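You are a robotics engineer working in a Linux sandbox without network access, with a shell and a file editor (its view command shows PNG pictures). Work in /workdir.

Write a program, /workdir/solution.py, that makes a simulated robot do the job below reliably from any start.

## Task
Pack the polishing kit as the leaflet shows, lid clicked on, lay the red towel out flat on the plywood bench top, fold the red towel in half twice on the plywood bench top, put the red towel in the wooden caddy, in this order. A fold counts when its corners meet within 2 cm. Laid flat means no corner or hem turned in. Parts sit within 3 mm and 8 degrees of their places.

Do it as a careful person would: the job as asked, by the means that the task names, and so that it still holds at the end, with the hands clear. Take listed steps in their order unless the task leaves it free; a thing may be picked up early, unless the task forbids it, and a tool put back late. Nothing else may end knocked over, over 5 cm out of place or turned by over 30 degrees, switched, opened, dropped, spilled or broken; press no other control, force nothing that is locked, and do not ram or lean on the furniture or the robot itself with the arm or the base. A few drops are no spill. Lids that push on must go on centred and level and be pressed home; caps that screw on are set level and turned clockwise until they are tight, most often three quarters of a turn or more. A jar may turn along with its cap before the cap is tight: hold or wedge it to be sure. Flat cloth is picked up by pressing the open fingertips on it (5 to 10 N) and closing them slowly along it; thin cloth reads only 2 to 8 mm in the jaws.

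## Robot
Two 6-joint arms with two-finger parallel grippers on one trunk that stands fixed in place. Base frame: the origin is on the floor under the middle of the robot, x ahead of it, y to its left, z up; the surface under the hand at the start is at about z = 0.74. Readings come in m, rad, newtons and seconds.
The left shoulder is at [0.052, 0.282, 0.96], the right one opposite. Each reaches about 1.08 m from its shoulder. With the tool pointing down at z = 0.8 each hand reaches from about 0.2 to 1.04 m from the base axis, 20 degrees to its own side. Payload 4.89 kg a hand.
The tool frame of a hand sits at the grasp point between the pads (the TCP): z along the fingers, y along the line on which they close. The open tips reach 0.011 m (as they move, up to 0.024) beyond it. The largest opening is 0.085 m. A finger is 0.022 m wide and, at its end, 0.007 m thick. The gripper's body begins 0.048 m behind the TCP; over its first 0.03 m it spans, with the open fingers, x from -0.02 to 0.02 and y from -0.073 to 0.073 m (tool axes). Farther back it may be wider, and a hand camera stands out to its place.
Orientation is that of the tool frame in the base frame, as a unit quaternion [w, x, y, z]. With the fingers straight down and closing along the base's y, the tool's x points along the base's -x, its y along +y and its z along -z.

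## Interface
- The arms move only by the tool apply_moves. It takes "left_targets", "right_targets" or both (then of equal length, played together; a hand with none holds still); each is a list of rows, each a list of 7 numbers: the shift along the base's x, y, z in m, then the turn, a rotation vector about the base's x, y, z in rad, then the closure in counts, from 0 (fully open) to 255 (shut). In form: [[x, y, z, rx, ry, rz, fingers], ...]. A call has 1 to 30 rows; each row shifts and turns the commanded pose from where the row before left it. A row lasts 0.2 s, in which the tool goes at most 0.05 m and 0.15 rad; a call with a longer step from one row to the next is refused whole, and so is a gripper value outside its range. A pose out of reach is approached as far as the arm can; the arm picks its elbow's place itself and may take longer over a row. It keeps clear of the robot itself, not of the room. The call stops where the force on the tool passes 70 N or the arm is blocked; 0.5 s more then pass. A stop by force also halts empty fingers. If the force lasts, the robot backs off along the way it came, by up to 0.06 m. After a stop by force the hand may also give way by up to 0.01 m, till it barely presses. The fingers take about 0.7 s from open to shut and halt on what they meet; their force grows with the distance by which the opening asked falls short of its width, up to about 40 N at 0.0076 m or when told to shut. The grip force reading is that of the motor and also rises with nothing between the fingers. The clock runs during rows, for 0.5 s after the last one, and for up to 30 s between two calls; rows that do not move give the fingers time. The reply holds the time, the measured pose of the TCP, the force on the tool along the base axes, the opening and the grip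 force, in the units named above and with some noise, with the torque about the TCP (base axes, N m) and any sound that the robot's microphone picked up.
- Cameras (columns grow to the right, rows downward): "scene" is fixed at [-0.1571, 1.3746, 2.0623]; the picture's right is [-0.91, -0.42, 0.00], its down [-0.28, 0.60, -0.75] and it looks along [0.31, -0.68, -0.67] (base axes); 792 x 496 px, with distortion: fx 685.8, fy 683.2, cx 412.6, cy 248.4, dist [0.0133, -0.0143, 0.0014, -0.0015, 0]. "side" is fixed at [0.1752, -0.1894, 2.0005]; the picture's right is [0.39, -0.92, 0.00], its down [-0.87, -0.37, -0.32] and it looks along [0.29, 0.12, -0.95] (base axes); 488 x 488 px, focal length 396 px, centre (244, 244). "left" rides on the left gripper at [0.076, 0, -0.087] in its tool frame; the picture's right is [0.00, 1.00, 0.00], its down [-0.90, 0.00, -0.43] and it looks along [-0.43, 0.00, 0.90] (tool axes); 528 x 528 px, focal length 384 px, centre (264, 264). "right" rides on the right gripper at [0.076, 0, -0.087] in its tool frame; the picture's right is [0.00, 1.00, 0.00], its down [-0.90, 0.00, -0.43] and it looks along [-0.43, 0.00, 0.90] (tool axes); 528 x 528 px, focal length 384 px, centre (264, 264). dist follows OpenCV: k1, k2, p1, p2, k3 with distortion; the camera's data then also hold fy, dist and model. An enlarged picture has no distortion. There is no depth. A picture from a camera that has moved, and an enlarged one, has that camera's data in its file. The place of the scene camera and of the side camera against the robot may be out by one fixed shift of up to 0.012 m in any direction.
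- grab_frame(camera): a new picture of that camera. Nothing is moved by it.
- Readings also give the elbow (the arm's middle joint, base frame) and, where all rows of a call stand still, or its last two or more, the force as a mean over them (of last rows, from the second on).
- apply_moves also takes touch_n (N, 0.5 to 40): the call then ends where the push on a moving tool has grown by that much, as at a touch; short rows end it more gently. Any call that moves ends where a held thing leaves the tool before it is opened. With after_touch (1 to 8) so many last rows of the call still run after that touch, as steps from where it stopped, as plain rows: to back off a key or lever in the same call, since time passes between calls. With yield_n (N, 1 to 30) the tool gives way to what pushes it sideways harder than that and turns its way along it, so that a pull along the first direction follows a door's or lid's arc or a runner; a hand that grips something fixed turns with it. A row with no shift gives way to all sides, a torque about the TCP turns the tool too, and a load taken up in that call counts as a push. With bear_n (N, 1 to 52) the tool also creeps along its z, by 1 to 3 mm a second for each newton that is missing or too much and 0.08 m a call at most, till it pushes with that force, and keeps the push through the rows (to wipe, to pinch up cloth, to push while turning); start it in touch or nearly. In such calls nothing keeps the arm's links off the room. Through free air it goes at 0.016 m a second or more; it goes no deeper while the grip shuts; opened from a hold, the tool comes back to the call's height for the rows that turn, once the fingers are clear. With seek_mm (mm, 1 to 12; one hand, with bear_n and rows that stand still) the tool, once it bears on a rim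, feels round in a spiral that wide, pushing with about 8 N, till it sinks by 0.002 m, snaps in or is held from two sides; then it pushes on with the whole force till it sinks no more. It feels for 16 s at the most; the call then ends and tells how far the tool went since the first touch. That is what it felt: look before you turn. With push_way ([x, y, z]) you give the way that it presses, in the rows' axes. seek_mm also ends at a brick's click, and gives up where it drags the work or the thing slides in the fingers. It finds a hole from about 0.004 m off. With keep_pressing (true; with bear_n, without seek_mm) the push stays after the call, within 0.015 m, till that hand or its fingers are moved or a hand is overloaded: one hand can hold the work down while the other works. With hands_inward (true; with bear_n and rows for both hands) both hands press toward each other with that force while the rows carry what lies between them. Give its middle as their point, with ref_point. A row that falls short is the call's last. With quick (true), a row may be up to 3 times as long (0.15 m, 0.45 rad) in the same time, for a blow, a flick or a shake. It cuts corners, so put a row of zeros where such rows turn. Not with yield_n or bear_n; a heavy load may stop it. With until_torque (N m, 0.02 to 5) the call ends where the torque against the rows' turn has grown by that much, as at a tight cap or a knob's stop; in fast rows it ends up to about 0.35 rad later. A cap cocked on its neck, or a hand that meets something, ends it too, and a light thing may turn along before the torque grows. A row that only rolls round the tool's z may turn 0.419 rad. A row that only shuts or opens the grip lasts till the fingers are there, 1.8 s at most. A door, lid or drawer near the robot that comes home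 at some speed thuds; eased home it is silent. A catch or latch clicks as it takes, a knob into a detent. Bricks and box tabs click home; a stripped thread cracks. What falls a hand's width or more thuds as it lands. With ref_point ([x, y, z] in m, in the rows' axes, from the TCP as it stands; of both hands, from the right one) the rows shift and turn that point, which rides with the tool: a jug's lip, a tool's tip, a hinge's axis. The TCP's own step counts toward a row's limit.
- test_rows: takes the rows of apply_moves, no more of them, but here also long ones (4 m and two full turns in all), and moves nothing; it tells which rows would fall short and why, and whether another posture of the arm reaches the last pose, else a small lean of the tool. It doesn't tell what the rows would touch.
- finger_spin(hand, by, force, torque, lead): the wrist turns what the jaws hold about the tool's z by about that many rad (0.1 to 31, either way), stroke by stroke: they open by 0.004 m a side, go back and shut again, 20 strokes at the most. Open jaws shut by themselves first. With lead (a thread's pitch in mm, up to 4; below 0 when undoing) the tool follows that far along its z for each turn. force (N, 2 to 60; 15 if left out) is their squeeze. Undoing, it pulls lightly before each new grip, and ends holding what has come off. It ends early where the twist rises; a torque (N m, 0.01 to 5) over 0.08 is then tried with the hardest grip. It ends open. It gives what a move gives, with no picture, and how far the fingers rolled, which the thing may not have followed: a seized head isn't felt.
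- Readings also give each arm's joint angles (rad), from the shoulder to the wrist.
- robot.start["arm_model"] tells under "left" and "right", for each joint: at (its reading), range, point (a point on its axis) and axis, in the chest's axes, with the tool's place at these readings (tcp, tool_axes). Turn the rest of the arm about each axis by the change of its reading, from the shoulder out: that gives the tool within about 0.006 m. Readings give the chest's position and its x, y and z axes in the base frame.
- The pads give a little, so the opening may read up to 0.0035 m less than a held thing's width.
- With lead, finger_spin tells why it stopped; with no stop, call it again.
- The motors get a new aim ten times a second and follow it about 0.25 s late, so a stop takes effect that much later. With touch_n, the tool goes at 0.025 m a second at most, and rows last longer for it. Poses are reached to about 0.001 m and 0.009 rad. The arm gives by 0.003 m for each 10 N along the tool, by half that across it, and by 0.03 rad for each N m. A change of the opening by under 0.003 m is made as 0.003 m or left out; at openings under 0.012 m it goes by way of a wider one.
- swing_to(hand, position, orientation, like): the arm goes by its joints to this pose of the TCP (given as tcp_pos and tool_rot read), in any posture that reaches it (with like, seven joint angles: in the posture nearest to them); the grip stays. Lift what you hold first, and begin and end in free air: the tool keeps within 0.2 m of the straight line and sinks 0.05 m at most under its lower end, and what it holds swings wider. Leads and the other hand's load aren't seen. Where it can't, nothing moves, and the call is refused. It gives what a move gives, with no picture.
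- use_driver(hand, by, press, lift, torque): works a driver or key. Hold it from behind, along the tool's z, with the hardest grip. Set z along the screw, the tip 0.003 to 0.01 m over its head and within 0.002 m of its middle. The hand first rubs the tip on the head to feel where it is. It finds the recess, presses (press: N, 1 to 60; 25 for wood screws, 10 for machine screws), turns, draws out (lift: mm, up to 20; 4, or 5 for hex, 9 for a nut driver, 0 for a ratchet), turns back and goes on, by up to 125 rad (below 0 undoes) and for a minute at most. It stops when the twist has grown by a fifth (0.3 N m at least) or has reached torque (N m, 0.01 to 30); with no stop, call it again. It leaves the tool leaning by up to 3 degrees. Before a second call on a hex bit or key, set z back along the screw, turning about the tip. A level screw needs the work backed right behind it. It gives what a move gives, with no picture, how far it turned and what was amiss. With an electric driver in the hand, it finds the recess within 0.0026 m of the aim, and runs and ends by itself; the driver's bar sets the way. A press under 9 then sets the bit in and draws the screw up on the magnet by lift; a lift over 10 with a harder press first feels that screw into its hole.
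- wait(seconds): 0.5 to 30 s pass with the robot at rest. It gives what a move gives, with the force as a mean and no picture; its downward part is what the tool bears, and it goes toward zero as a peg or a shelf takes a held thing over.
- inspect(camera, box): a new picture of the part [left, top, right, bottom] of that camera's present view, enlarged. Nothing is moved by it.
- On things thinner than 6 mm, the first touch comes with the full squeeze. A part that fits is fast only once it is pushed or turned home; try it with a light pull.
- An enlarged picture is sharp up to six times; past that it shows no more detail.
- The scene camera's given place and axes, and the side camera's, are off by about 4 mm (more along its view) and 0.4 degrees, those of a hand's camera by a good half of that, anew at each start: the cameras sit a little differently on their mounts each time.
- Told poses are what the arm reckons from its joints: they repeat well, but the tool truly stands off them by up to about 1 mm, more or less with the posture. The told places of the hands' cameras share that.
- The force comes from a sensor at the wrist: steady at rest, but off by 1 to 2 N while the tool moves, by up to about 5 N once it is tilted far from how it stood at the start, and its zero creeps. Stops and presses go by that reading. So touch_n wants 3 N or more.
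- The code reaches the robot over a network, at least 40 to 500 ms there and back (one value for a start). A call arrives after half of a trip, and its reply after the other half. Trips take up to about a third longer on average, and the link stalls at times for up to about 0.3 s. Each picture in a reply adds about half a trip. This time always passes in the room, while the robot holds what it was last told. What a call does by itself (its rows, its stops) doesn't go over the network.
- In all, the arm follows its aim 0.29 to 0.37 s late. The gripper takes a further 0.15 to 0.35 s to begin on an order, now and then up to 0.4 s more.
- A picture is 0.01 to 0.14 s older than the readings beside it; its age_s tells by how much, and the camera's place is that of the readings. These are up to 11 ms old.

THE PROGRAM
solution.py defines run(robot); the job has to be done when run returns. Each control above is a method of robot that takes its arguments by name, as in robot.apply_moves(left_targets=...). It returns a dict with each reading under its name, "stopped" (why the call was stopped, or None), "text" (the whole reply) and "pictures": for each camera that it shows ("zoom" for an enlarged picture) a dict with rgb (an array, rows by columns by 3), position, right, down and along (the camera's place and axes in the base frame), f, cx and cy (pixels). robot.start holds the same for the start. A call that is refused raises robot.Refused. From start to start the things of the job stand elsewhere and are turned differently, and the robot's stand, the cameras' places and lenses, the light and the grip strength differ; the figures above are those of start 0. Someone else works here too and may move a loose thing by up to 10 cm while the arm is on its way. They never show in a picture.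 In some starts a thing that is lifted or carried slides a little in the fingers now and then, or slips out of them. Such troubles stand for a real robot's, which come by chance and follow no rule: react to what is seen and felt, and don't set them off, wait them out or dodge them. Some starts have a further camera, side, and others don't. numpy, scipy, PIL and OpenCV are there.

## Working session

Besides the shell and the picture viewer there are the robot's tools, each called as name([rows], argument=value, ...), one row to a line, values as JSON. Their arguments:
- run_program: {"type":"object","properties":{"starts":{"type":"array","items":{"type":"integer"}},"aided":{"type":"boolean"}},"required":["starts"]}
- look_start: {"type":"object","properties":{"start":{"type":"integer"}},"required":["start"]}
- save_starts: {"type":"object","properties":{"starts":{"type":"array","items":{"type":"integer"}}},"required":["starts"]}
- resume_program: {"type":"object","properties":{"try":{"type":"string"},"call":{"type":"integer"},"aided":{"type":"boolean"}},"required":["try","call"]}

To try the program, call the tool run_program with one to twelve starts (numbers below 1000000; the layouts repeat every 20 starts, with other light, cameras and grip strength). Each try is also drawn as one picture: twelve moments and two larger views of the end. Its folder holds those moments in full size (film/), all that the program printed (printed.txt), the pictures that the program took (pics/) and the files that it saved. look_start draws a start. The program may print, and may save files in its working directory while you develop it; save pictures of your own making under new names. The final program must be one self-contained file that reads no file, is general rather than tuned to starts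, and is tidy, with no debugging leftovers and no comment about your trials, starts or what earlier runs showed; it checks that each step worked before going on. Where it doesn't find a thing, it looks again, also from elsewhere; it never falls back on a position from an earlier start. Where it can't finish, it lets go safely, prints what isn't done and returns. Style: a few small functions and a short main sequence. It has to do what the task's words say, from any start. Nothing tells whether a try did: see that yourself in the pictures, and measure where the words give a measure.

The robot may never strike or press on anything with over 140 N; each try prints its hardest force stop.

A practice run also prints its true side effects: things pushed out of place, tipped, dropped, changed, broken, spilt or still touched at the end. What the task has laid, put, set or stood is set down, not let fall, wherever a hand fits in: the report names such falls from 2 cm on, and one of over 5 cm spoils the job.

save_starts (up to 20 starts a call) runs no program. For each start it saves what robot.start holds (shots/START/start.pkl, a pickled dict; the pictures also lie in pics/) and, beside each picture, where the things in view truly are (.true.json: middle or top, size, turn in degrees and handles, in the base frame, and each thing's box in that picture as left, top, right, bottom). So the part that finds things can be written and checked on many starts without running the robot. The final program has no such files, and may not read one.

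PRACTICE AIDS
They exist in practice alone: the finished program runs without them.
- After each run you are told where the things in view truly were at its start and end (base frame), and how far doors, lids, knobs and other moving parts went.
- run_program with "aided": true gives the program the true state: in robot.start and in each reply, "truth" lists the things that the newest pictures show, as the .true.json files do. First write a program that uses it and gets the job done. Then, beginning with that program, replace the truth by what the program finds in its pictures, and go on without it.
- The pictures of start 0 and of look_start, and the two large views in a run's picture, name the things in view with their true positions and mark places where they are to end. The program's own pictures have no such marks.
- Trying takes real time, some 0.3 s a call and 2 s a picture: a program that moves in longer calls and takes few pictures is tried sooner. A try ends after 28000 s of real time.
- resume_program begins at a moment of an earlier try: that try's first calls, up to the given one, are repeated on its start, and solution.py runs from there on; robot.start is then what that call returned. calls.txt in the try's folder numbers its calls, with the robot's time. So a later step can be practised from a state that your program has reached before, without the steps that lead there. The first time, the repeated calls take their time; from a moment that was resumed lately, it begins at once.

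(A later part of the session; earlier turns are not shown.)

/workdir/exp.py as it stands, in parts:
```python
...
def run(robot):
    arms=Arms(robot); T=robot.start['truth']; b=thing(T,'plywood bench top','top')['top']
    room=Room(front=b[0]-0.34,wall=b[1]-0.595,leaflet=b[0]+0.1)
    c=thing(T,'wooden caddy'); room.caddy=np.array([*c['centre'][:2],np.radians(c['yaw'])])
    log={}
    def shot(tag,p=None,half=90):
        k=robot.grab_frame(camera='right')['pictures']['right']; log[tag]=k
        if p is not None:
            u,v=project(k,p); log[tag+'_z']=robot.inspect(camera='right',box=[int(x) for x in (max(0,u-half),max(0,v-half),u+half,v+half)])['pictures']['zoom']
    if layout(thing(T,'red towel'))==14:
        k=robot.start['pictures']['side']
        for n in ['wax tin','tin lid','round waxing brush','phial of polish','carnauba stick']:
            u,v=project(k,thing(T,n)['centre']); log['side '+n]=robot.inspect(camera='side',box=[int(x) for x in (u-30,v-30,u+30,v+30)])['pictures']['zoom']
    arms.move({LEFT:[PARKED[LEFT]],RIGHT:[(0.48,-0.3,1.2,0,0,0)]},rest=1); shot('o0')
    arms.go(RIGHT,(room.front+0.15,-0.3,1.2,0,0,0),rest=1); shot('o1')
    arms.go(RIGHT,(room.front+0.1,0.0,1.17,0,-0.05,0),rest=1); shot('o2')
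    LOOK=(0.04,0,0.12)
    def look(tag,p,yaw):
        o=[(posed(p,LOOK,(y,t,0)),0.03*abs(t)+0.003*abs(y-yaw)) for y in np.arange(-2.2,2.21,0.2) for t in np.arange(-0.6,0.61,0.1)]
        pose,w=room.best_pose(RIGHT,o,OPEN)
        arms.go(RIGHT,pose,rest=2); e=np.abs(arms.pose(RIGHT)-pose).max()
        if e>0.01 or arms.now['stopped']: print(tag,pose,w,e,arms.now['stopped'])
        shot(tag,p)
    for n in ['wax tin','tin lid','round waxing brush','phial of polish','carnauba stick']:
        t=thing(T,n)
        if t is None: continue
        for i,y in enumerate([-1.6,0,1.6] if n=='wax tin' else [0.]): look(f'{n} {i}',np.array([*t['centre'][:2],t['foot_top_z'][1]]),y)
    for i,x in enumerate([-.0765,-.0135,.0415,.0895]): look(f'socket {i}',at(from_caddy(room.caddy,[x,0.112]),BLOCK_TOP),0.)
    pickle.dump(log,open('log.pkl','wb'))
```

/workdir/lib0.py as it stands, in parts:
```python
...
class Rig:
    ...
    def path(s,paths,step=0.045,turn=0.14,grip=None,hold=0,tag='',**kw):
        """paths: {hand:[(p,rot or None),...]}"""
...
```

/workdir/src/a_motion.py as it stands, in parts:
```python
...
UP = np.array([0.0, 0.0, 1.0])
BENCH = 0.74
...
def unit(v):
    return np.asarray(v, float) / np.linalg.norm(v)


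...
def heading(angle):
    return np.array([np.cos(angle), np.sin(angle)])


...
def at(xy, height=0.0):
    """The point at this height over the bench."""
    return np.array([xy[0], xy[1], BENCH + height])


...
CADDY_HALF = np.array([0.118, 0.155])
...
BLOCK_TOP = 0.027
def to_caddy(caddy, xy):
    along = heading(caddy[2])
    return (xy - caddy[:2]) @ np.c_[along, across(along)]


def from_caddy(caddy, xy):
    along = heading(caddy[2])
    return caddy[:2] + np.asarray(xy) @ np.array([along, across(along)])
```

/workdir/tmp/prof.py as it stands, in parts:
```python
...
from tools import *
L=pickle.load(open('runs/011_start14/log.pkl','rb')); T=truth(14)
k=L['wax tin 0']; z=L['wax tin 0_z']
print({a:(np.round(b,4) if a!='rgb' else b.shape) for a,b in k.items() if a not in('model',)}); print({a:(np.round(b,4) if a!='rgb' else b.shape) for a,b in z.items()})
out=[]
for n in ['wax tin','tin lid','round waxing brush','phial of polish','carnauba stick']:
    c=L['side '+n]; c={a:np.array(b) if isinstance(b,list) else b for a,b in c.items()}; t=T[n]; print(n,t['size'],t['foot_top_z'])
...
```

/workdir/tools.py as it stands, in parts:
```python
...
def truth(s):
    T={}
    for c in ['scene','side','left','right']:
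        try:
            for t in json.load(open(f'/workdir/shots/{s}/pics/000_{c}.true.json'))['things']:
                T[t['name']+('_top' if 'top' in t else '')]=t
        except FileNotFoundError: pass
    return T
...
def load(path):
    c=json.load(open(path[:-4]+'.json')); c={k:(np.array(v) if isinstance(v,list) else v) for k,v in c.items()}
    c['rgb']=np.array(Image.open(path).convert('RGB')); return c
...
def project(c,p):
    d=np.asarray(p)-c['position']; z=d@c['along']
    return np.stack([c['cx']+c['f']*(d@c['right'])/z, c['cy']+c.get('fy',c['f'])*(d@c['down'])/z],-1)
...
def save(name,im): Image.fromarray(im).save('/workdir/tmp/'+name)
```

View /workdir/tmp/prof.png

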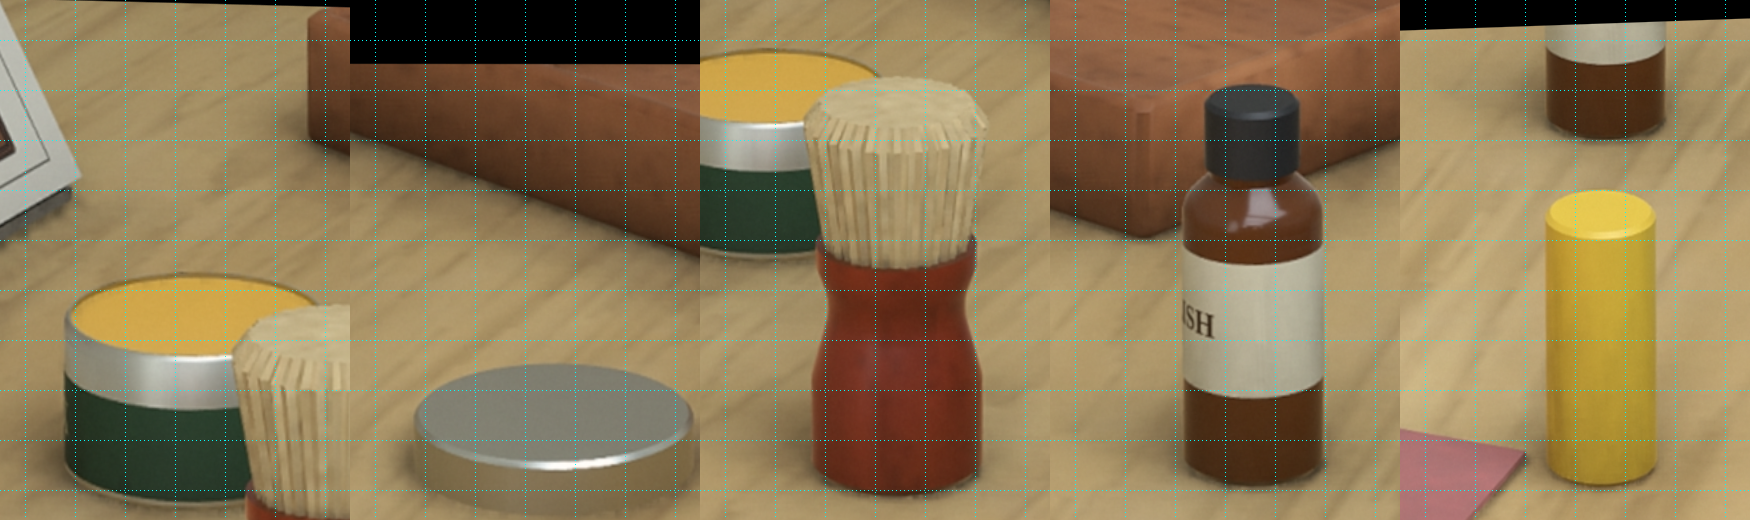

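```bash
cd /workdir
cat > tmp/col.py <<'E'
import sys; sys.path.insert(0,'/workdir')
from tools import *
from collections import defaultdict
SH={'wax tin':[(0.001,.026,None),(.020,.026,'green'),(.030,.026,'metal'),(.030,.0245,None),(0.030,0.0,'wax')],
'tin lid':[(0,.028,None),(.009,.028,'lidside'),(.01,.027,None),(.01,0,'lid')],
'round waxing brush':[(0,.017,None),(.017,.017,'handle'),(.031,.0137,'handle'),(.043,.016,'handle'),(.043,.0145,None),(.068,.018,'bristle'),(.072,.0145,'bristle'),(.072,0,'btop')],
'phial of polish':[(0,.014,None),(.0175,.014,'glass'),(.044,.014,'label'),(.0495,.014,'glass'),(.058,.0095,'glass'),(.072,.0095,'cap'),(.072,0,'captop')],
'carnauba stick':[(0,.011,None),(.05,.011,'stick'),(.05,0,'sticktop')]}
A=np.linspace(0,2*np.pi,32,endpoint=False); C=np.c_[np.cos(A),np.sin(A),0*A]
names=['none']
def idx(n):
    if n not in names: names.append(n)
    return names.index(n)
def poly(lab,c,P,n):
    if ((P-c['position'])@c['along']).min()<0.02: return
    cv2.fillConvexPoly(lab,cv2.convexHull(((project(c,P)-0.5)*8).astype(np.int32)),idx(n),shift=3)
def feat(rgb):
    l=np.log(cv2.GaussianBlur(rgb.astype(np.float32),(0,0),0.7)+4); return np.dstack([l[...,0]-l[...,1],l[...,1]-l[...,2],l[...,1]])
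def ref(F):
    m=(abs(F[...,0]-0.13)<0.13)&(abs(F[...,1]-0.32)<0.12)&(F[...,2]>3.9); return np.median(F[m],0),m.mean()
D=defaultdict(list)
for r in sorted(glob.glob('runs/011*')):
    s=int(r.split('start')[1]); T=truth(s); L=pickle.load(open(r+'/log.pkl','rb'))
    cad=T['wooden caddy']; a=np.radians(cad['yaw']); ux=np.array([np.cos(a),np.sin(a),0]); uy=np.array([-ux[1],ux[0],0]); o=np.array([*cad['centre'][:2],0])
    refs=[]
    for k,c in L.items():
        if k.endswith('_z') or k.startswith('side'): continue
        lab=np.zeros((528,528),np.uint8); F=feat(c['rgb']); R,fr=ref(F); refs.append([*R,fr]); F=F-R
        b=T['plywood bench top_top']['top']
        box=lambda x0,x1,y0,y1,z: np.array([o+x*ux+y*uy+[0,0,z] for x in(x0,x1) for y in (y0,y1)])
        for x in np.arange(b[0]-0.32,b[0]+0.08,0.04):
          for y in np.arange(b[1]-0.57,-0.03,0.04): poly(lab,c,np.array([[x+i,y+j,.74] for i in(0,.041) for j in (0,.041)]),'bench')
        poly(lab,c,np.r_[box(-.125,.125,-.16,.16,.74),box(-.125,.125,-.16,.16,.77)],'none')
        poly(lab,c,box(-.09,.09,-.13,.055,.755),'tray'); poly(lab,c,box(-.105,.105,.08,.142,.767),'block')
        for x,d in zip([-.0765,-.0135,.0415,.0895],[55,37,31,25]): poly(lab,c,o+x*ux+.112*uy+[0,0,.767]+C*d/2000,'socket')
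        for n in sorted(SH,key=lambda n:-np.linalg.norm(np.array(T[n]['centre'])-c['position']) if n in T else 0):
            if n not in T: continue
            p=np.array([*T[n]['centre'][:2],.74])
            for (z0,r0,_),(z1,r1,col) in zip(SH[n],SH[n][1:]):
                if col: poly(lab,c,np.r_[p+[0,0,z0]+C*r0,p+[0,0,z1]+C*r1],col)
        for x in (-.06,0,.06): poly(lab,c,np.array([*T['red towel']['centre'][:2],.75])+C*0.06+x*np.array([.6,.8,0]),'towel')
        lab[310:]=0
        for i,n in enumerate(names):
            m=cv2.erode((lab==i).astype(np.uint8),np.ones((7,7)))>0
            if i and m.sum()>10:
                v=F[m]; D[n].append(v[np.random.randint(len(v),size=200)])
    refs=np.array(refs); print(s,refs.min(0).round(2),refs.max(0).round(2))
for n,v in D.items():
    v=np.concatenate(v); q=np.percentile(v,[3,16,50,84,97],axis=0); print(f'{n:9s}',len(v)//200,*[q[:,i].round(2) for i in range(3)])
pickle.dump({n:np.concatenate(v) for n,v in D.items()},open('tmp/cols.pkl','wb'))
E
python tmp/col.py
```

```text
14 [0.14 0.3  4.72 0.43] [0.18 0.35 5.11 0.69]
24 [0.09 0.24 4.86 0.32] [0.12 0.28 5.04 0.69]
36 [0.09 0.27 4.84 0.45] [0.12 0.32 5.22 0.66]
43 [0.11 0.27 4.84 0.33] [0.13 0.31 5.1  0.72]
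5 [0.1  0.28 4.9  0.31] [0.13 0.34 5.24 0.69]
52 [0.2  0.32 4.97 0.33] [0.22 0.36 5.26 0.67]
7 [0.11 0.25 4.97 0.32] [0.14 0.3  5.28 0.69]
9 [0.09 0.28 4.91 0.34] [0.11 0.32 5.26 0.75]
bench     112 [-0.03 -0.01 -0.    0.01  0.03] [-0.05 -0.03  0.    0.03  0.06] [-0.26 -0.1   0.02  0.12  0.21]
tray      67 [0.11 0.15 0.23 0.25 0.27] [-0.15 -0.09  0.03  0.07  0.09] [-0.64 -0.54 -0.4  -0.17  0.03]
block     66 [0.   0.02 0.04 0.06 0.07] [-0.06 -0.03  0.01  0.03  0.05] [-0.38 -0.28 -0.13  0.    0.08]
socket    66 [-0.01  0.02  0.05  0.07  0.13] [-0.14 -0.09 -0.02  0.04  0.16] [-1.71 -0.94 -0.56 -0.3  -0.12]
wax       60 [-0.01  0.06  0.09  0.1   0.1 ] [0.08 0.5  0.56 0.6  0.62] [-0.11  0.02  0.1   0.17  0.23]
handle    47 [0.02 0.38 0.57 0.65 0.72] [-0.02  0.12  0.19  0.24  0.31] [-1.51 -1.33 -1.14 -0.88 -0.35]
bristle   31 [-0.06 -0.04 -0.02  0.03  0.12] [-0.07 -0.06 -0.    0.06  0.14] [-0.69 -0.4  -0.14  0.12  0.3 ]
btop      29 [-0.1  -0.06 -0.05 -0.05 -0.04] [-0.08 -0.07 -0.06 -0.05 -0.02] [-0.01  0.12  0.2   0.26  0.33]
lid       68 [-0.2  -0.17 -0.16 -0.14 -0.09] [-0.33 -0.31 -0.27 -0.23 -0.21] [-0.14 -0.07  0.1   0.42  0.55]
glass     40 [-0.01  0.18  0.27  0.33  0.37] [-0.09  0.03  0.16  0.27  0.35] [-1.43 -1.22 -1.06 -0.85 -0.33]
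label     33 [-0.11 -0.1  -0.06 -0.02  0.  ] [-0.19 -0.17 -0.09 -0.02  0.02] [-0.45 -0.33 -0.14  0.05  0.14]
captop    31 [-0.2  -0.19 -0.17 -0.14 -0.02] [-0.37 -0.36 -0.33 -0.29 -0.09] [-1.12 -0.99 -0.88 -0.58 -0.31]
stick     38 [0.   0.03 0.07 0.12 0.14] [0.34 0.42 0.64 0.75 0.81] [-0.57 -0.44 -0.21  0.04  0.14]
sticktop  34 [-0.1  -0.05 -0.01  0.    0.01] [0.23 0.33 0.5  0.58 0.62] [0.08 0.17 0.23 0.31 0.34]
towel     30 [0.23 0.47 0.63 0.7  0.73] [-0.33 -0.31 -0.28 -0.26 -0.24] [-0.92 -0.83 -0.71 -0.48 -0.12]
lidside   21 [-0.2  -0.09 -0.02  0.01  0.04] [-0.29 -0.17 -0.03  0.07  0.11] [-0.8  -0.64 -0.51 -0.18  0.32]
green     19 [-0.48 -0.44 -0.32 -0.15 -0.07] [-0.03  0.    0.03  0.11  0.17] [-1.29 -1.12 -0.91 -0.69 -0.28]
metal     18 [-0.22 -0.03 -0.01  0.01  0.02] [-0.07 -0.03  0.    0.05  0.21] [-1.04 -0.35 -0.27 -0.18  0.22]
cap       10 [-0.11 -0.05 -0.01  0.1   0.29] [-0.28 -0.21 -0.13 -0.06  0.05] [-1.47 -1.4  -1.28 -1.03 -0.68]
```

```bash
cd /workdir && cat > src/b_vision.py <<'E'
# ---------------------------------------------------------------- seeing

# log(red/green), log(green/blue) and log(green), each less that of the bench top: middle, spread
COLOURS = {
    "wood": ((0.01, 0.0, -0.15), (0.04, 0.07, 0.40)),
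    "pale": ((-0.06, -0.09, 0.10), (0.03, 0.05, 0.25)),
    "tray": ((0.21, 0.0, -0.40), (0.06, 0.09, 0.30)),
    "towel": ((0.60, -0.27, -0.65), (0.20, 0.07, 0.45)),
    "yellow": ((0.04, 0.55, 0.0), (0.08, 0.16, 0.30)),
    "grey": ((-0.15, -0.28, 0.15), (0.05, 0.07, 0.35)),
    "black": ((-0.13, -0.28, -1.15), (0.09, 0.12, 0.45)),
    "red": ((0.56, 0.19, -1.10), (0.12, 0.09, 0.30)),
    "brown": ((0.27, 0.16, -1.10), (0.08, 0.12, 0.25)),
    "green": ((-0.33, 0.04, -0.90), (0.14, 0.09, 0.30)),
}


class View:
    """A picture of a hand camera; `mount` is the camera's shift and turn from its told place."""

    def __init__(self, picture, mount=np.zeros(6)):
        self.picture = picture
        self.remount(mount)
        light = np.log(cv2.GaussianBlur(picture["rgb"].astype(np.float32), (0, 0), 0.7) + 4)
        tint = np.dstack([light[..., 0] - light[..., 1], light[..., 1] - light[..., 2], light[..., 1]])
        wood = (abs(tint[..., 0] - 0.13) < 0.13) & (abs(tint[..., 1] - 0.32) < 0.12) & (tint[..., 2] > 3.9)
        self.tint = tint - (np.median(tint[wood], axis=0) if wood.any() else np.float32([0.13, 0.31, 5.0]))
        odds = {name: (1 + (((self.tint - middle) / spread) ** 2).sum(axis=2) / 8) ** -6
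                for name, (middle, spread) in COLOURS.items()}
        total = sum(odds.values())
        self.shares = {name: (odd / total).astype(np.float32) for name, odd in odds.items()}

    def remount(self, mount):
        axes = np.array([self.picture[name] for name in ("right", "down", "along")])
        self.place = self.picture["position"] + mount[:3] @ axes
        self.axes = Rotation.from_rotvec(mount[3:]).as_matrix() @ axes
        self.centre = np.array([self.picture["cx"], self.picture["cy"]]) - 0.5

    def pixel(self, points):
        seen = (points - self.place) @ self.axes.T
        return self.centre + self.picture["f"] * seen[..., :2] / np.maximum(seen[..., 2:], 0.01)

    def point(self, pixel, z):
        """Where the ray of a pixel meets the level z."""
        ray = np.r_[(pixel - self.centre) / self.picture["f"], 1] @ self.axes
        return self.place + ray * (z - self.place[2]) / ray[2]

    def sample(self, image, points):
        where = self.pixel(points).astype(np.float32)
        return cv2.remap(image, where[..., 0], where[..., 1], cv2.INTER_LINEAR)

    def chart(self, image, corner, size, cell, height=0.0):
        """The image laid out on a level grid, rows along x and columns along y."""
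        grid = np.moveaxis(np.indices(size), 0, -1) * cell + corner
        return self.sample(image, np.dstack([grid, np.full(size, BENCH + height)]))


def peak(scores, blur=1.0):
    """The highest score and its (row, column), to a fraction of a cell."""
    scores = np.pad(cv2.GaussianBlur(scores, (0, 0), blur), 1, mode="edge")
    row, column = np.array(np.unravel_index(scores[1:-1, 1:-1].argmax(), np.subtract(scores.shape, 2))) + 1
    lines = scores[row - 1:row + 2, column], scores[row, column - 1:column + 2]
    fine = [(c - a) / (2 * (2 * b - a - c) + 1e-9) for a, b, c in lines]
    return scores[row, column], np.array([row, column]) - 1 + fine


# ---------------------------------------------------------------- the kit

@dataclass
class Part:
    name: str
    profile: list           # (height, radius, colour of the band below), from the foot up
    key: str                # the colour that gives it away
    grip: float             # height of the fingertips over its foot when it is held
    socket: float           # its socket's place along the caddy

    @property
    def height(self):
        return self.profile[-1][0]

    @property
    def radius(self):
        return self.profile[0][1]


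TIN = Part("wax tin", [(0, .026, None), (.02, .026, "green"), (.03, .026, None), (.03, .0245, None),
                       (.03, 0, "yellow")], "yellow", 0.021, -0.0765)
LID = Part("tin lid", [(0, .028, None), (.01, .028, None), (.01, .0275, None), (.01, 0, "grey")],
           "grey", 0.002, -0.0765)
BRUSH = Part("brush", [(0, .017, None), (.017, .017, "red"), (.031, .0137, "red"), (.043, .016, "red"),
                       (.043, .0145, None), (.068, .018, None), (.072, .0145, None)], "red", 0.027, -0.0135)
PHIAL = Part("phial", [(0, .014, None), (.0175, .014, "brown"), (.044, .014, None), (.0495, .014, "brown"),
                       (.058, .0095, "brown"), (.072, .0095, "black")], "black", 0.027, 0.0415)
STICK = Part("wax stick", [(0, .011, None), (.05, .011, "yellow")], "yellow", 0.027, 0.0895)
KIT = [TIN, LID, BRUSH, PHIAL, STICK]
SOCKET_ROW = 0.112
PLAY = 0.0015


def stencils(view, part, foot, axis):
    """For each colour of the part, weights that favour it where it would show and not round about."""
    side = unit(np.cross(axis, [0.3, 0.5, 0.01]))
    turns = np.linspace(0, 2 * np.pi, 32)
    circle = np.outer(np.cos(turns), side) + np.outer(np.sin(turns), np.cross(axis, side))
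    rings = np.array([view.pixel(foot + height * axis + radius * circle) for height, radius, _ in part.profile])
    rim = int(np.clip(0.25 * np.ptp(rings[0], axis=0).max(), 2, 12))
    corner = np.floor(rings.min(axis=(0, 1))) - rim
    size = np.minimum(rings.max(axis=(0, 1)) - corner + rim + 1, 600).astype(int)
    drawing = np.zeros(size[::-1], np.uint8)
    colours = [colour for _, _, colour in part.profile]
    for band in range(1, len(rings))[::1 if (view.place - foot) @ axis > 0 else -1]:
        hull = cv2.convexHull(np.int32(16 * (rings[band - 1:band + 1] - corner).reshape(-1, 2)))
        cv2.fillConvexPoly(drawing, hull, 1 + colours.index(colours[band]), shift=4)
    weights = {}
    for colour in set(colours) - {None}:
        shown = drawing == 1 + colours.index(colour)
        weights[colour] = (2.0 * shown - (ndimage.distance_transform_edt(~shown) <= rim)).astype(np.float32)
    area = max(np.count_nonzero(drawing > 1), 0.4 * np.count_nonzero(drawing), 1)
    return corner, size, {colour: weight / area for colour, weight in weights.items()}


def fit_part(view, part, foot, axis=UP, reach=12, rounds=3):
    """Shift the part on its level until it matches the picture best: (score up to 1, foot)."""
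    for _ in range(rounds):
        corner, size, weights = stencils(view, part, foot, axis)
        crop = np.c_[np.eye(2), reach - corner]
        score, shift = peak(sum(
            cv2.matchTemplate(cv2.warpAffine(view.shares[colour], crop, tuple(size + 2 * reach)), weight, cv2.TM_CCORR)
            for colour, weight in weights.items()))
        middle = foot + axis * part.height / 2
        foot = foot + view.point(view.pixel(middle) + shift[::-1] - reach, middle[2]) - middle
    return score, foot


def spots(view, colour, height):
    """The middles of the patches of a colour, taken to lie at this height."""
    _, _, stats, middles = cv2.connectedComponentsWithStats(np.uint8(view.shares[colour] > 0.5))
    return [view.point(middle, BENCH + height) for middle, stat in zip(middles[1:], stats[1:])
            if 25 < stat[4] < 20000]


def find_caddy(view):
    """The caddy's (x, y, yaw) by its dark tray and pale socket block, and the match's score."""
    cell, corner = 0.003, np.array([0.2, -0.9])
    chart = view.chart(view.shares["tray"] - view.shares["wood"], corner, (320, 380), cell, 0.02)
    grid = (np.moveaxis(np.indices((141, 141)), 0, -1) - 70) * cell

    def match(yaw):
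        local = to_caddy(np.array([0, 0, yaw]), grid)
        beyond = (np.abs(local) - CADDY_HALF).max(axis=2)
        block = (local[..., 1] > 0.075) & (beyond < -0.007)
        weight = np.where((beyond < 0) & ~block, 1, -1) * (beyond < 0.012)
        score, where = peak(cv2.matchTemplate(chart, np.float32(weight / np.abs(weight).sum()), cv2.TM_CCORR))
        return score, (*(corner + (where + 70) * cell), yaw)

    yaw = max(map(match, np.arange(-np.pi, np.pi, 0.1)))[1][2]
    score, caddy = max(map(match, yaw + np.arange(-0.08, 0.081, 0.01)))
    return score, np.array(caddy)


def fit_socket(view, part, guess, reach=0.012):
    """The rim of a part's socket near the guess: (share of the rim that shows, middle)."""
    cell, radius = 0.0004, part.radius + PLAY + 0.0007
    half, free = int(radius / cell) + 4, int(reach / cell)
    corner = guess - (half + free) * cell
    chart = view.chart(view.tint[..., 2].copy(), corner, (2 * (half + free) + 1,) * 2, cell, BLOCK_TOP)
    slope = np.dstack(np.gradient(cv2.GaussianBlur(chart, (0, 0), 1.5)))
    slope /= np.linalg.norm(slope, axis=2, keepdims=True) + 0.01
    grid = (np.moveaxis(np.indices((2 * half + 1,) * 2), 0, -1) - half) * cell
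    span = np.linalg.norm(grid, axis=2, keepdims=True) + 1e-9
    ring = np.exp(-0.5 * ((span - radius) / 0.0006) ** 2)
    score, where = peak(cv2.matchTemplate(slope, np.float32(ring * grid / span / ring.sum()), cv2.TM_CCORR))
    return score, corner + (where + half) * cell


E
cat > vis.py <<'E'
import sys; sys.path.insert(0,'/workdir')
from tools import *
import glob as _g
for f in sorted(_g.glob('/workdir/src/[a-y]_*.py')): exec(compile(open(f).read(),f,'exec'))
np.set_printoptions(precision=4,suppress=True,linewidth=170)
TN=dict(zip(['wax tin','tin lid','round waxing brush','phial of polish','carnauba stick'],KIT))
def logs(pat='011'):
    for r in sorted(_g.glob(f'/workdir/runs/{pat}*')):
        s=int(r.split('start')[1]); yield s,truth(s),pickle.load(open(r+'/log.pkl','rb'))
PAL=dict(wood=(200,170,110),pale=(255,255,200),tray=(150,80,40),towel=(255,0,120),yellow=(255,255,0),grey=(180,200,255),black=(0,0,0),red=(255,0,0),brown=(70,30,0),green=(0,160,0))
def classes(v): return sum(v.shares[k][...,None]*np.array(c) for k,c in PAL.items()).astype(np.uint8)
E
cat > tmp/t1.py <<'E'
from vis import *
import time
ims=[]
for s,T,L in logs():
    t0=time.time(); cad=T['wooden caddy']; C=np.array([*cad['centre'][:2],np.radians(cad['yaw'])])
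    v=View(L['o1']); sc,c=find_caddy(v); print(s,'caddy',round(sc,2),(c-C)[:2]*1000,np.degrees((c[2]-C[2]+np.pi)%(2*np.pi)-np.pi).round(1),round(time.time()-t0,2))
    v2=View(L['o2']); ims.append(np.vstack([cv2.resize(classes(v),(240,240)),cv2.resize(classes(v2),(240,240))]+[cv2.resize(classes(View(L[k])),(240,240)) for k in ('round waxing brush 0','tin lid 0')]))
    for n,p in TN.items():
        if n not in T: continue
        tr=np.array(T[n]['centre'][:2]); out=''
        for w in (v,v2):
            fs=sorted([fit_part(w,p,at(q)) for q in spots(w,p.key,p.height*.6) if q[0]<T['plywood bench top_top']['top'][0]+0.13],key=lambda f:-f[0])
            good=[f for f in fs if np.linalg.norm(f[1][:2]-tr)<0.02]; bad=[f for f in fs if np.linalg.norm(f[1][:2]-tr)>=0.02]
            out+=f' | {good[0][0] if good else 0:.2f} {np.round((good[0][1][:2]-tr)*1000,1) if good else ""} bad {bad[0][0] if bad else 0:.2f}'
        w=View(L[n+' 0']); sc,f=fit_part(w,p,at(tr+0.003)); print(f'   {p.name:9s}',out,f'| close {sc:.2f}',((f[:2]-tr)*1000).round(1))
save('cls.png',np.hstack(ims))
E
cp tmp/t1.py t1.py; python t1.py; rm t1.py
```

```text
14 caddy 0.78 [-56.6455 -23.8106] -90.5 0.26Traceback (most recent call last):
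  File "/workdir/t1.py", line 12, in <module>
    fs=sorted([fit_part(w,p,at(q)) for q in spots(w,p.key,p.height*.6) if q[0]<T['plywood bench top_top']['top'][0]+0.13],key=lambda f:-f[0])
               ~~~~~~~~^^^^^^^^^^^
  File "/workdir/src/b_vision.py", line 127, in fit_part
    score, shift = peak(sum(
                        ~~~^
        cv2.matchTemplate(cv2.warpAffine(view.shares[colour], crop, tuple(size + 2 * reach)), weight, cv2.TM_CCORR)
        ^^^^^^^^^^^^^^^^^^^^^^^^^^^^^^^^^^^^^^^^^^^^^^^^^^^^^^^^^^^^^^^^^^^^^^^^^^^^^^^^^^^^^^^^^^^^^^^^^^^^^^^^^^^
        for colour, weight in weights.items()))
        ^^^^^^^^^^^^^^^^^^^^^^^^^^^^^^^^^^^^^^
  File "/workdir/src/b_vision.py", line 128, in <genexpr>
    cv2.matchTemplate(cv2.warpAffine(view.shares[colour], crop, tuple(size + 2 * reach)), weight, cv2.TM_CCORR)
    ~~~~~~~~~~~~~~~~~^^^^^^^^^^^^^^^^^^^^^^^^^^^^^^^^^^^^^^^^^^^^^^^^^^^^^^^^^^^^^^^^^^^^^^^^^^^^^^^^^^^^^^^^^^
cv2.error: OpenCV(4.12.0) /io/opencv/modules/imgproc/src/templmatch.cpp:1168: error: (-215:Assertion failed) (depth == CV_8U || depth == CV_32F) && type == _templ.type() && _img.dims() <= 2 in function 'matchTemplate'
```

View /workdir/tmp/cls.png

```text
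The path /workdir/tmp/cls.png does not exist. Please provide a valid path.
```

```bash
cd /workdir && python - <<'E'
s=open('src/b_vision.py').read()
s=s.replace("weights[colour] = (2.0 * shown - (ndimage.distance_transform_edt(~shown) <= rim)).astype(np.float32)","weights[colour] = 2.0 * shown - (ndimage.distance_transform_edt(~shown) <= rim)")
s=s.replace("{colour: weight / area for colour","{colour: np.float32(weight / area) for colour")
a=s.index("def find_caddy"); b=s.index("def fit_socket")
s=s[:a]+'''def find_caddy(view):
    """The caddy by its brown tray and walls and its dark sockets: (score, [x, y, yaw])."""
    cell, corner = 0.003, np.array([0.2, -0.9])
    brown = view.chart(view.shares["tray"], corner, (320, 380), cell, BLOCK_TOP)
    dark = view.chart(np.clip(-view.tint[..., 2], 0, 0.8), corner, (320, 380), cell, BLOCK_TOP)
    grid = (np.moveaxis(np.indices((141, 141)), 0, -1) - 70) * cell

    def contrast(chart, inside, outside):
        return cv2.matchTemplate(chart, np.float32(inside / inside.sum() - outside / outside.sum()), cv2.TM_CCORR)

    def match(yaw):
        local = to_caddy(np.array([0, 0, yaw]), grid)
        beyond = (np.abs(local) - CADDY_HALF).max(axis=2)
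        block = (local[..., 1] > 0.075) & (beyond < -0.008)
        rims = np.min([np.linalg.norm(local - [part.socket, SOCKET_ROW], axis=2) - part.radius - PLAY
                       for part in KIT], axis=0)
        score, where = peak(contrast(brown, (beyond < 0) & ~block, block | (abs(beyond - 0.014) < 0.008))
                            + contrast(dark, abs(rims + 0.004) < 0.004, abs(rims - 0.004) < 0.004))
        return score, (*(corner + (where + 70) * cell), yaw)

    yaw = max(map(match, np.arange(-np.pi, np.pi, 0.08)))[1][2]
    score, caddy = max(map(match, yaw + np.arange(-0.06, 0.061, 0.01)))
    return score, np.array(caddy)


'''+s[b:]
open('src/b_vision.py','w').write(s)
E
PYTHONPATH=. python tmp/t1.py
```

```text
Traceback (most recent call last):
  File "/workdir/tmp/t1.py", line 1, in <module>
    from vis import *
  File "/workdir/vis.py", line 2, in <module>
    from tools import *
  File "/workdir/tools.py", line 1, in <module>
    import json,pickle,numpy as np,cv2
ModuleNotFoundError: No module named 'cv2'
```

View /workdir/tmp/cls.png

```text
The path /workdir/tmp/cls.png does not exist. Please provide a valid path.
```

```bash
cd /workdir && echo $PYTHONPATH; cat > py <<'E'
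#!/bin/bash
cd /workdir; PYTHONPATH=/workdir:$PYTHONPATH python "$@"
E
chmod +x py; ./py tmp/t1.py
```

```text
14 caddy 1.09 [-2.2351 -0.4581] 0.2 0.53
   wax tin    | 0.79 [ 1.4 -1.1] bad 0.00 | 0.80 [ 0.6 -0.4] bad 0.29 | close 0.94 [1.5 0.6]
   tin lid    | 0.89 [ 0. -2.] bad 0.02 | 0.83 [-1.3  0.5] bad 0.36 | close 0.88 [-1.1  0.4]
   brush      | 0.58 [ 2.4 -0.1] bad 0.00 | 0.45 [ 1.7 -0.7] bad 0.00 | close 0.01 [ 0.2 -0. ]
   phial      | 0.56 [1.9 0.7] bad 0.08 | 0.55 [1.  0.4] bad 0.08 | close 0.68 [0. 1.]
   wax stick  | 0.00  bad 0.62 | 0.84 [ 1.6 -0.3] bad 0.60 | close 0.91 [-0.1 -0.3]
24 caddy 1.07 [-2.7791 -0.1944] 0.6 0.53
   wax tin    | 0.77 [-2.9 -1.6] bad 0.30 | 0.78 [-2.5  0. ] bad 0.33 | close 0.93 [0.8 1. ]
   tin lid    | 0.87 [-3. -1.] bad 0.00 | 0.81 [-3.4  2.5] bad 0.36 | close 0.89 [-1.4  0.7]
   brush      | 0.50 [-1.   0.6] bad 0.00 | 0.60 [-0.5 -0.1] bad 0.00 | close 0.01 [-0.9  0.3]
   phial      | 0.50 [-1.9  0.1] bad 0.04 | 0.50 [-1.  -0.2] bad 0.06 | close 0.67 [-1.5  0.6]
   wax stick  | 0.81 [-1.7 -1.7] bad 0.59 | 0.87 [-1.2 -0.2] bad 0.59 | close 0.91 [-1.4 -0.1]
36 caddy 1.07 [-1.1785  0.339 ] -1.3 0.5
   wax tin    | 0.79 [-0.3 -3.7] bad 0.35 | 0.79 [-0.9 -1.5] bad 0.27 | close 0.93 [ 0.2 -0.7]
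   tin lid    | 0.87 [-1.  -3.8] bad 0.03 | 0.80 [-1.8  0.1] bad 0.34 | close 0.88 [-0.4 -0.9]
   brush      | 0.44 [ 1.5 -2. ] bad 0.00 | 0.36 [ 2.1 -1.4] bad 0.00 | close 0.02 [ 1.7 -1.1]
   phial      | 0.00  bad 0.04 | 0.50 [ 0.1 -1.1] bad -0.03 | close 0.65 [ 1.  -0.8]
   wax stick  | 0.82 [ 1.5 -3.3] bad 0.61 | 0.85 [ 1.3 -0.7] bad 0.61 | close 0.91 [ 0.4 -0.8]
43 caddy 1.15 [-0.6182 -0.1952] 0.5 0.53
   wax tin    | 0.78 [0.8 1.2] bad 0.28 | 0.79 [ 1.2 -1.5] bad 0.24 | close 0.95 [-1.6  1.9]
   tin lid    | 0.89 [-0.4  1.7] bad 0.00 | 0.84 [-0.8  0.5] bad 0.37 | close 0.92 [-2.1 -0. ]
   brush      | 0.39 [0.2 2.7] bad 0.00 | 0.32 [ 0.6 -1.9] bad 0.00 | close 0.01 [-1.9 -0.4]
   phial      | 0.00  bad 0.08 | 0.48 [2.  1.1] bad 0.06 | close 0.68 [0.4 2.5]
   wax stick  | 0.63 [-0.5 -2.5] bad 0.62 | 0.83 [-1.3 -0.3] bad 0.60 | close 0.91 [-2.  -0.6]
5 caddy 0.96 [-1.8698 -1.0245] -1.0 0.53
   wax tin    | 0.78 [-0.3 -1.9] bad 0.32 | 0.80 [-1.4 -2.6] bad 0.41 | close 0.95 [-0.4 -0.4]
   tin lid    | 0.84 [-2.1 -1.8] bad 0.02 | 0.74 [-3.8  0.1] bad 0.17 | close 0.89 [-1.7 -0.3]
   brush      | 0.00  bad 0.00 | 0.58 [-0.7 -3. ] bad 0.00 | close 0.01 [-0.6 -0.8]
   phial      | 0.48 [ 1.  -0.6] bad 0.02 | 0.41 [-0.8 -1.6] bad 0.03 | close 0.67 [-0.5 -1.2]
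   wax stick  | 0.83 [-0.5 -0.5] bad 0.66 | 0.84 [-1.3 -1.3] bad 0.53 | close 0.91 [-0.8 -0.4]
52 caddy 1.0 [-1.7756 -0.7221] 0.0 0.53
   wax tin    | 0.78 [-0.2 -1.9] bad 0.39 | 0.80 [-1.  -0.1] bad 0.41 | close 0.93 [-2.3 -2. ]
   tin lid    | 0.88 [-0.1 -3.2] bad 0.04 | 0.80 [-1.2 -0.4] bad 0.28 | close 0.89 [ 1.  -2.3]
   brush      | 0.21 [1.5 0.6] bad 0.00 | 0.42 [ 1.6 -1.8] bad 0.00 | close 0.05 [ 2.5 -1. ]
   phial      | 0.52 [ 0.9 -0.9] bad 0.05 | 0.53 [-0.3  0.1] bad 0.01 | close 0.65 [ 1.6 -1.7]
   wax stick  | 0.84 [-1.  -2.5] bad 0.63 | 0.84 [-1.6 -1.1] bad 0.59 | close 0.91 [ 0.6 -2. ]
7 caddy 1.14 [-6.3447 -1.1171] -0.2 0.53
   wax tin    | 0.81 [-5.5 -1.6] bad 0.36 | 0.81 [-4.4 -1.3] bad 0.37 | close 0.95 [-0.5  2.8]
   tin lid    | 0.87 [-6.6 -1.4] bad 0.00 | 0.79 [-5.8  0.1] bad 0.32 | close 0.92 [-3.3 -0.2]
   brush      | 0.62 [-3.9  0.4] bad 0.00 | 0.67 [-2.6 -0.9] bad 0.00 | close 0.03 [-2.3  2.2]
   phial      | 0.54 [-5.9 -0. ] bad 0.09 | 0.55 [-4.1 -1.1] bad 0.07 | close 0.69 [-3.3 -0.4]
   wax stick  | 0.84 [-5.3 -1.6] bad 0.64 | 0.83 [-4.  -1.8] bad 0.63 | close 0.91 [-2.5 -1.2]
9 caddy 0.9 [ 3.0805 -1.9155] 1.1 0.55
   wax tin    | 0.78 [ 2.2 -1. ] bad 0.33 | 0.80 [ 4.2 -3. ] bad 0.41 | close 0.95 [ 0.5 -0.4]
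   tin lid    | 0.88 [-0.1 -0.8] bad 0.00 | 0.83 [ 0.9 -1.4] bad 0.08 | close 0.92 [ 0.6 -0.9]
   brush      | 0.59 [5.1 0.4] bad 0.00 | 0.00  bad 0.00 | close 0.43 [ 2.  -0.5]
   phial      | 0.46 [ 2.5 -0.6] bad 0.06 | 0.47 [ 3.  -3.3] bad 0.02 | close 0.71 [ 0.7 -1.2]
   wax stick  | 0.82 [ 1.  -1.6] bad 0.63 | 0.84 [ 2.  -4.5] bad 0.60 | close 0.90 [ 0.6 -1.5]
```

View /workdir/tmp/cls.png

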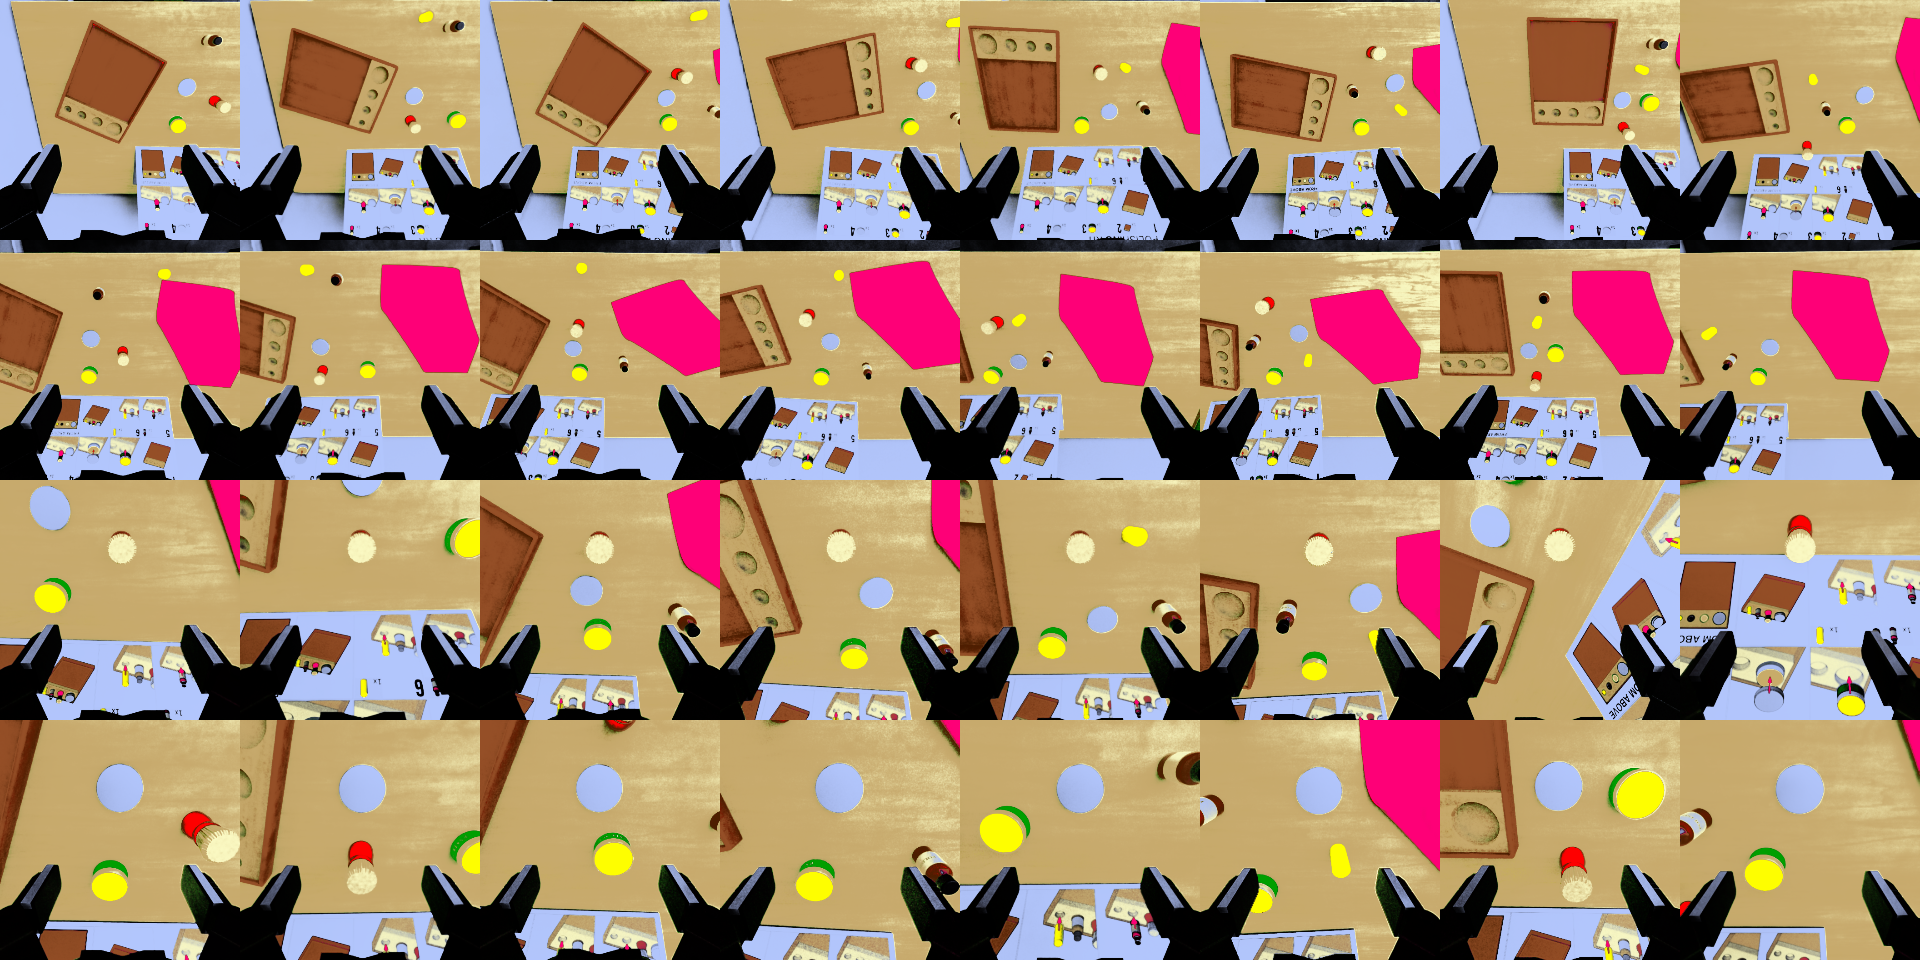

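```bash
cd /workdir && cat > tmp/t2.py <<'E'
from vis import *
def calibrate(sightings):
    names=sorted({n for n,_,_,_ in sightings})
    def errors(x):
        out=[x[:6]/[.0025,.0025,.003,.004,.004,.004]]
        for n,view,pix,z in sightings:
            view.remount(x[:6]); p=view.point(pix,z)
            out.append((p[:2]-x[6:].reshape(-1,2)[names.index(n)])/(0.003*np.linalg.norm(p-view.place)))
        return np.concatenate(out)
    x0=np.r_[np.zeros(6),np.concatenate([next(v.point(p,z)[:2] for m,v,p,z in sightings if m==n) for n in names])]
    r=least_squares(errors,x0,x_scale=0.001); return r.x[:6]
E={}
for s,T,L in logs():
    cad=T['wooden caddy']; C=np.array([*cad['centre'][:2],np.radians(cad['yaw'])]); tin=np.array(T['wax tin']['centre'][:2])
    V={k:View(c) for k,c in L.items() if not k.endswith('_z') and not k.startswith('side')}
    def sight(k,n):
        v=V[k]; v.remount(np.zeros(6)); p=TN[n]; sc,f=fit_part(v,p,at(T[n]['centre'])); m=f+UP*p.height
        return [(n,v,v.pixel(m),m[2])] if sc>0.7 else []
    for name,keys in [('none',[]),('3yaw',['wax tin 0','wax tin 1','wax tin 2']),('3yaw+o',['wax tin 0','wax tin 1','wax tin 2','o1','o2']),('2yaw+o',['wax tin 0','wax tin 1','o1','o2']),('opp+o',['wax tin 0','wax tin 2','o1','o2'])]:
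        S=sum([sight(k,'wax tin') for k in keys],[]); m=calibrate(S) if S else np.zeros(6)
        for v in V.values(): v.remount(m)
        e=[(fit_part(V[n+' 0'],p,at(T[n]['centre']))[1][:2]-T[n]['centre'][:2])*1000 for n,p in TN.items() if n in T and p is not BRUSH]
        so=[fit_socket(V[f'socket {i}'],p,from_caddy(C,[p.socket,SOCKET_ROW])+.004) for i,p in enumerate([TIN,BRUSH,PHIAL,STICK])]
        se=np.array([(to_caddy(C,q[1])-[p.socket,SOCKET_ROW])*1000 for q,p in zip(so,[TIN,BRUSH,PHIAL,STICK])])
        E.setdefault(name,[]).append((np.array(e),se))
        if name=='3yaw+o': print(s,(m*1000).round(1),np.round([q[0] for q in so],2),'\n  ',np.array(e).round(1).ravel(),se.round(1).ravel())
for k,v in E.items():
    e=np.concatenate([a for a,b in v]); se=np.array([b for a,b in v]); print(k,'parts mean',e.mean(0).round(2),'rms',np.sqrt((e**2).sum(1).mean()).round(2),'sock mean',se.mean(0).round(1).ravel(),'rms',np.sqrt(((se-se.mean(0))**2).sum(2).mean()).round(2),np.linalg.norm(se-se.mean(0),axis=2).max().round(2))
E
./py tmp/t2.py
```

```text
14 [-1.2  1.   0.6 -1.4 -1.9  1.1] [0.46 0.58 0.66 0.63] 
   [ 0.6 -0.2 -0.3 -0.5  0.8  0.1  0.7 -1.2] [-0.6 -3.1  0.8  0.3  0.7 -0.2  0.4 -1.3]
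24 [-1.   1.1 -0.8  1.7 -0.9 -0.4] [0.5  0.6  0.62 0.64] 
   [ 0.1 -0.2 -0.3 -0.1 -0.4 -0.1 -0.2 -0.8] [-0.2 -0.4 -1.  -0.6 -0.9 -0.4 -1.  -0.3]
36 [ 0.1  0.5 -1.1  0.7 -1.4  0.2] [0.46 0.6  0.64 0.65] 
   [ 0.6 -1.   0.  -0.4  1.3 -0.4  0.8 -0.4] [-0.3 -1.6  1.1  1.7  0.8  1.   0.7 -0.2]
43 [ 1.2  1.7  3.7 -3.2  0.5  0.3] [0.53 0.63 0.64 0.65] 
   [-0.6 -0.2 -0.1  1.   0.1  0.2 -0.1  0.4] [-0.8  0.1 -1.5 -0.1 -1.1  0.6 -1.1  0.3]
5 [-0.1  0.6  0.9 -0.1 -1.3  0.8] [0.51 0.61 0.65 0.67] 
   [-0.3 -1.2 -0.9 -0.2  0.3 -1.1 -0.  -0.3] [ 0.5  0.8  0.4  0.2  0.3  0.2 -0.  -0.3]
52 [ 1.9 -1.6 -2.5  1.8  0.8 -0. ] [0.47 0.58 0.59 0.6 ] 
   [-0.5 -0.1 -0.9 -0.6 -0.4 -0.  -1.2 -0.3] [ 0.3 -0.7 -0.6 -0.4 -0.9  0.4 -1.1 -0.8]
7 [ 1.   2.1  0.6  3.5  0.  -1.5] [0.59 0.67 0.68 0.68] 
   [ 0.5 -0.2 -0.4  0.9 -0.3  0.7  0.5 -0.1] [-0.5  0.5 -0.9  0.6 -0.9  0.2 -0.9 -0.1]
9 [ 0.8  0.1  1.8 -1.9 -0.8 -1. ] [0.64 0.69 0.68 0.69] 
   [ 1.5 -0.7  0.8  0.   0.9 -0.2  0.7 -0.5] [ 0.8  0.2  0.6 -0.5  0.5 -0.4  0.2 -0.9]
none parts mean [-0.54 -0.29] rms 1.89 sock mean [-0.1 -1.4 -0.1 -0.6 -0.2 -0.4 -0.3 -1.1] rms 2.17 3.59
3yaw parts mean [ 0.1  -0.26] rms 0.9 sock mean [-0.  -0.6 -0.1  0.1 -0.3  0.3 -0.3 -0.5] rms 1.14 2.43
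3yaw+o parts mean [ 0.11 -0.24] rms 0.87 sock mean [-0.1 -0.5 -0.1  0.1 -0.2  0.2 -0.4 -0.5] rms 1.08 2.62
2yaw+o parts mean [ 0.04 -0.18] rms 0.91 sock mean [-0.2 -0.4 -0.2  0.3 -0.3  0.3 -0.4 -0.3] rms 1.17 2.73
opp+o parts mean [ 0.1  -0.22] rms 0.85 sock mean [-0.1 -0.6 -0.1  0.1 -0.2  0.2 -0.3 -0.5] rms 1.1 2.7
```

```bash
cd /workdir && cat > tmp/t3.py <<'E'
exec(open('tmp/t2.py').read().split('E={}')[0])
ims=[]; prof={}
for s,T,L in list(logs()):
    cad=T['wooden caddy']; C=np.array([*cad['centre'][:2],np.radians(cad['yaw'])])
    row=[]
    for i,p in enumerate([TIN,BRUSH,PHIAL,STICK]):
        v=View(L[f'socket {i}']); sc,c=fit_socket(v,p,from_caddy(C,[p.socket,SOCKET_ROW]))
        for w in ([v,View(L[f'socket {i}_z'])] if i<2 else []):
            im=w.chart(w.picture['rgb'],c-0.04,(235,235),0.08/234,BLOCK_TOP); im=np.clip(im*1.5,0,255).astype(np.uint8)
            for a in np.arange(0,6.28,0.4): q=(117+heading(a)*(p.radius+.0022)/(0.08/234)).round().astype(int); im[q[0],q[1]]=(0,255,255)
            row.append(im)
        r=np.arange(-0.006,0.0061,0.0005)+p.radius+PLAY; a=np.linspace(0,6.28,60)
        P=np.dstack([c[0]+np.outer(r,np.cos(a)),c[1]+np.outer(r,np.sin(a)),np.full((len(r),60),BENCH+BLOCK_TOP)])
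        prof.setdefault(i,[]).append(v.sample(v.tint[...,2].copy(),P).mean(1))
    ims.append(np.vstack(row))
save('s.png',np.hstack(ims))
print(np.arange(-6,6.1,.5))
for i in prof: print(np.gradient(np.mean(prof[i],0)).round(2))
E
./py tmp/t3.py
```

```text
[-6.  -5.5 -5.  -4.5 -4.  -3.5 -3.  -2.5 -2.  -1.5 -1.  -0.5  0.   0.5  1.   1.5  2.   2.5  3.   3.5  4.   4.5  5.   5.5  6. ]
[-0.   -0.   -0.    0.    0.01  0.02  0.03  0.05  0.08  0.11  0.11  0.1   0.07  0.05  0.02  0.01  0.01  0.    0.   -0.   -0.   -0.01 -0.01 -0.01 -0.01]
[-0.05 -0.05 -0.05 -0.04 -0.02  0.01  0.04  0.08  0.13  0.19  0.19  0.15  0.11  0.07  0.03  0.   -0.   -0.   -0.   -0.   -0.   -0.   -0.   -0.   -0.  ]
[-0.06 -0.06 -0.06 -0.06 -0.04  0.01  0.08  0.14  0.19  0.21  0.18  0.14  0.11  0.07  0.03  0.01  0.    0.    0.   -0.   -0.   -0.   -0.   -0.   -0.  ]
[-0.06 -0.07 -0.07 -0.07 -0.06 -0.03  0.06  0.16  0.23  0.26  0.22  0.16  0.12  0.07  0.03  0.01  0.    0.    0.   -0.   -0.   -0.   -0.   -0.   -0.  ]
```

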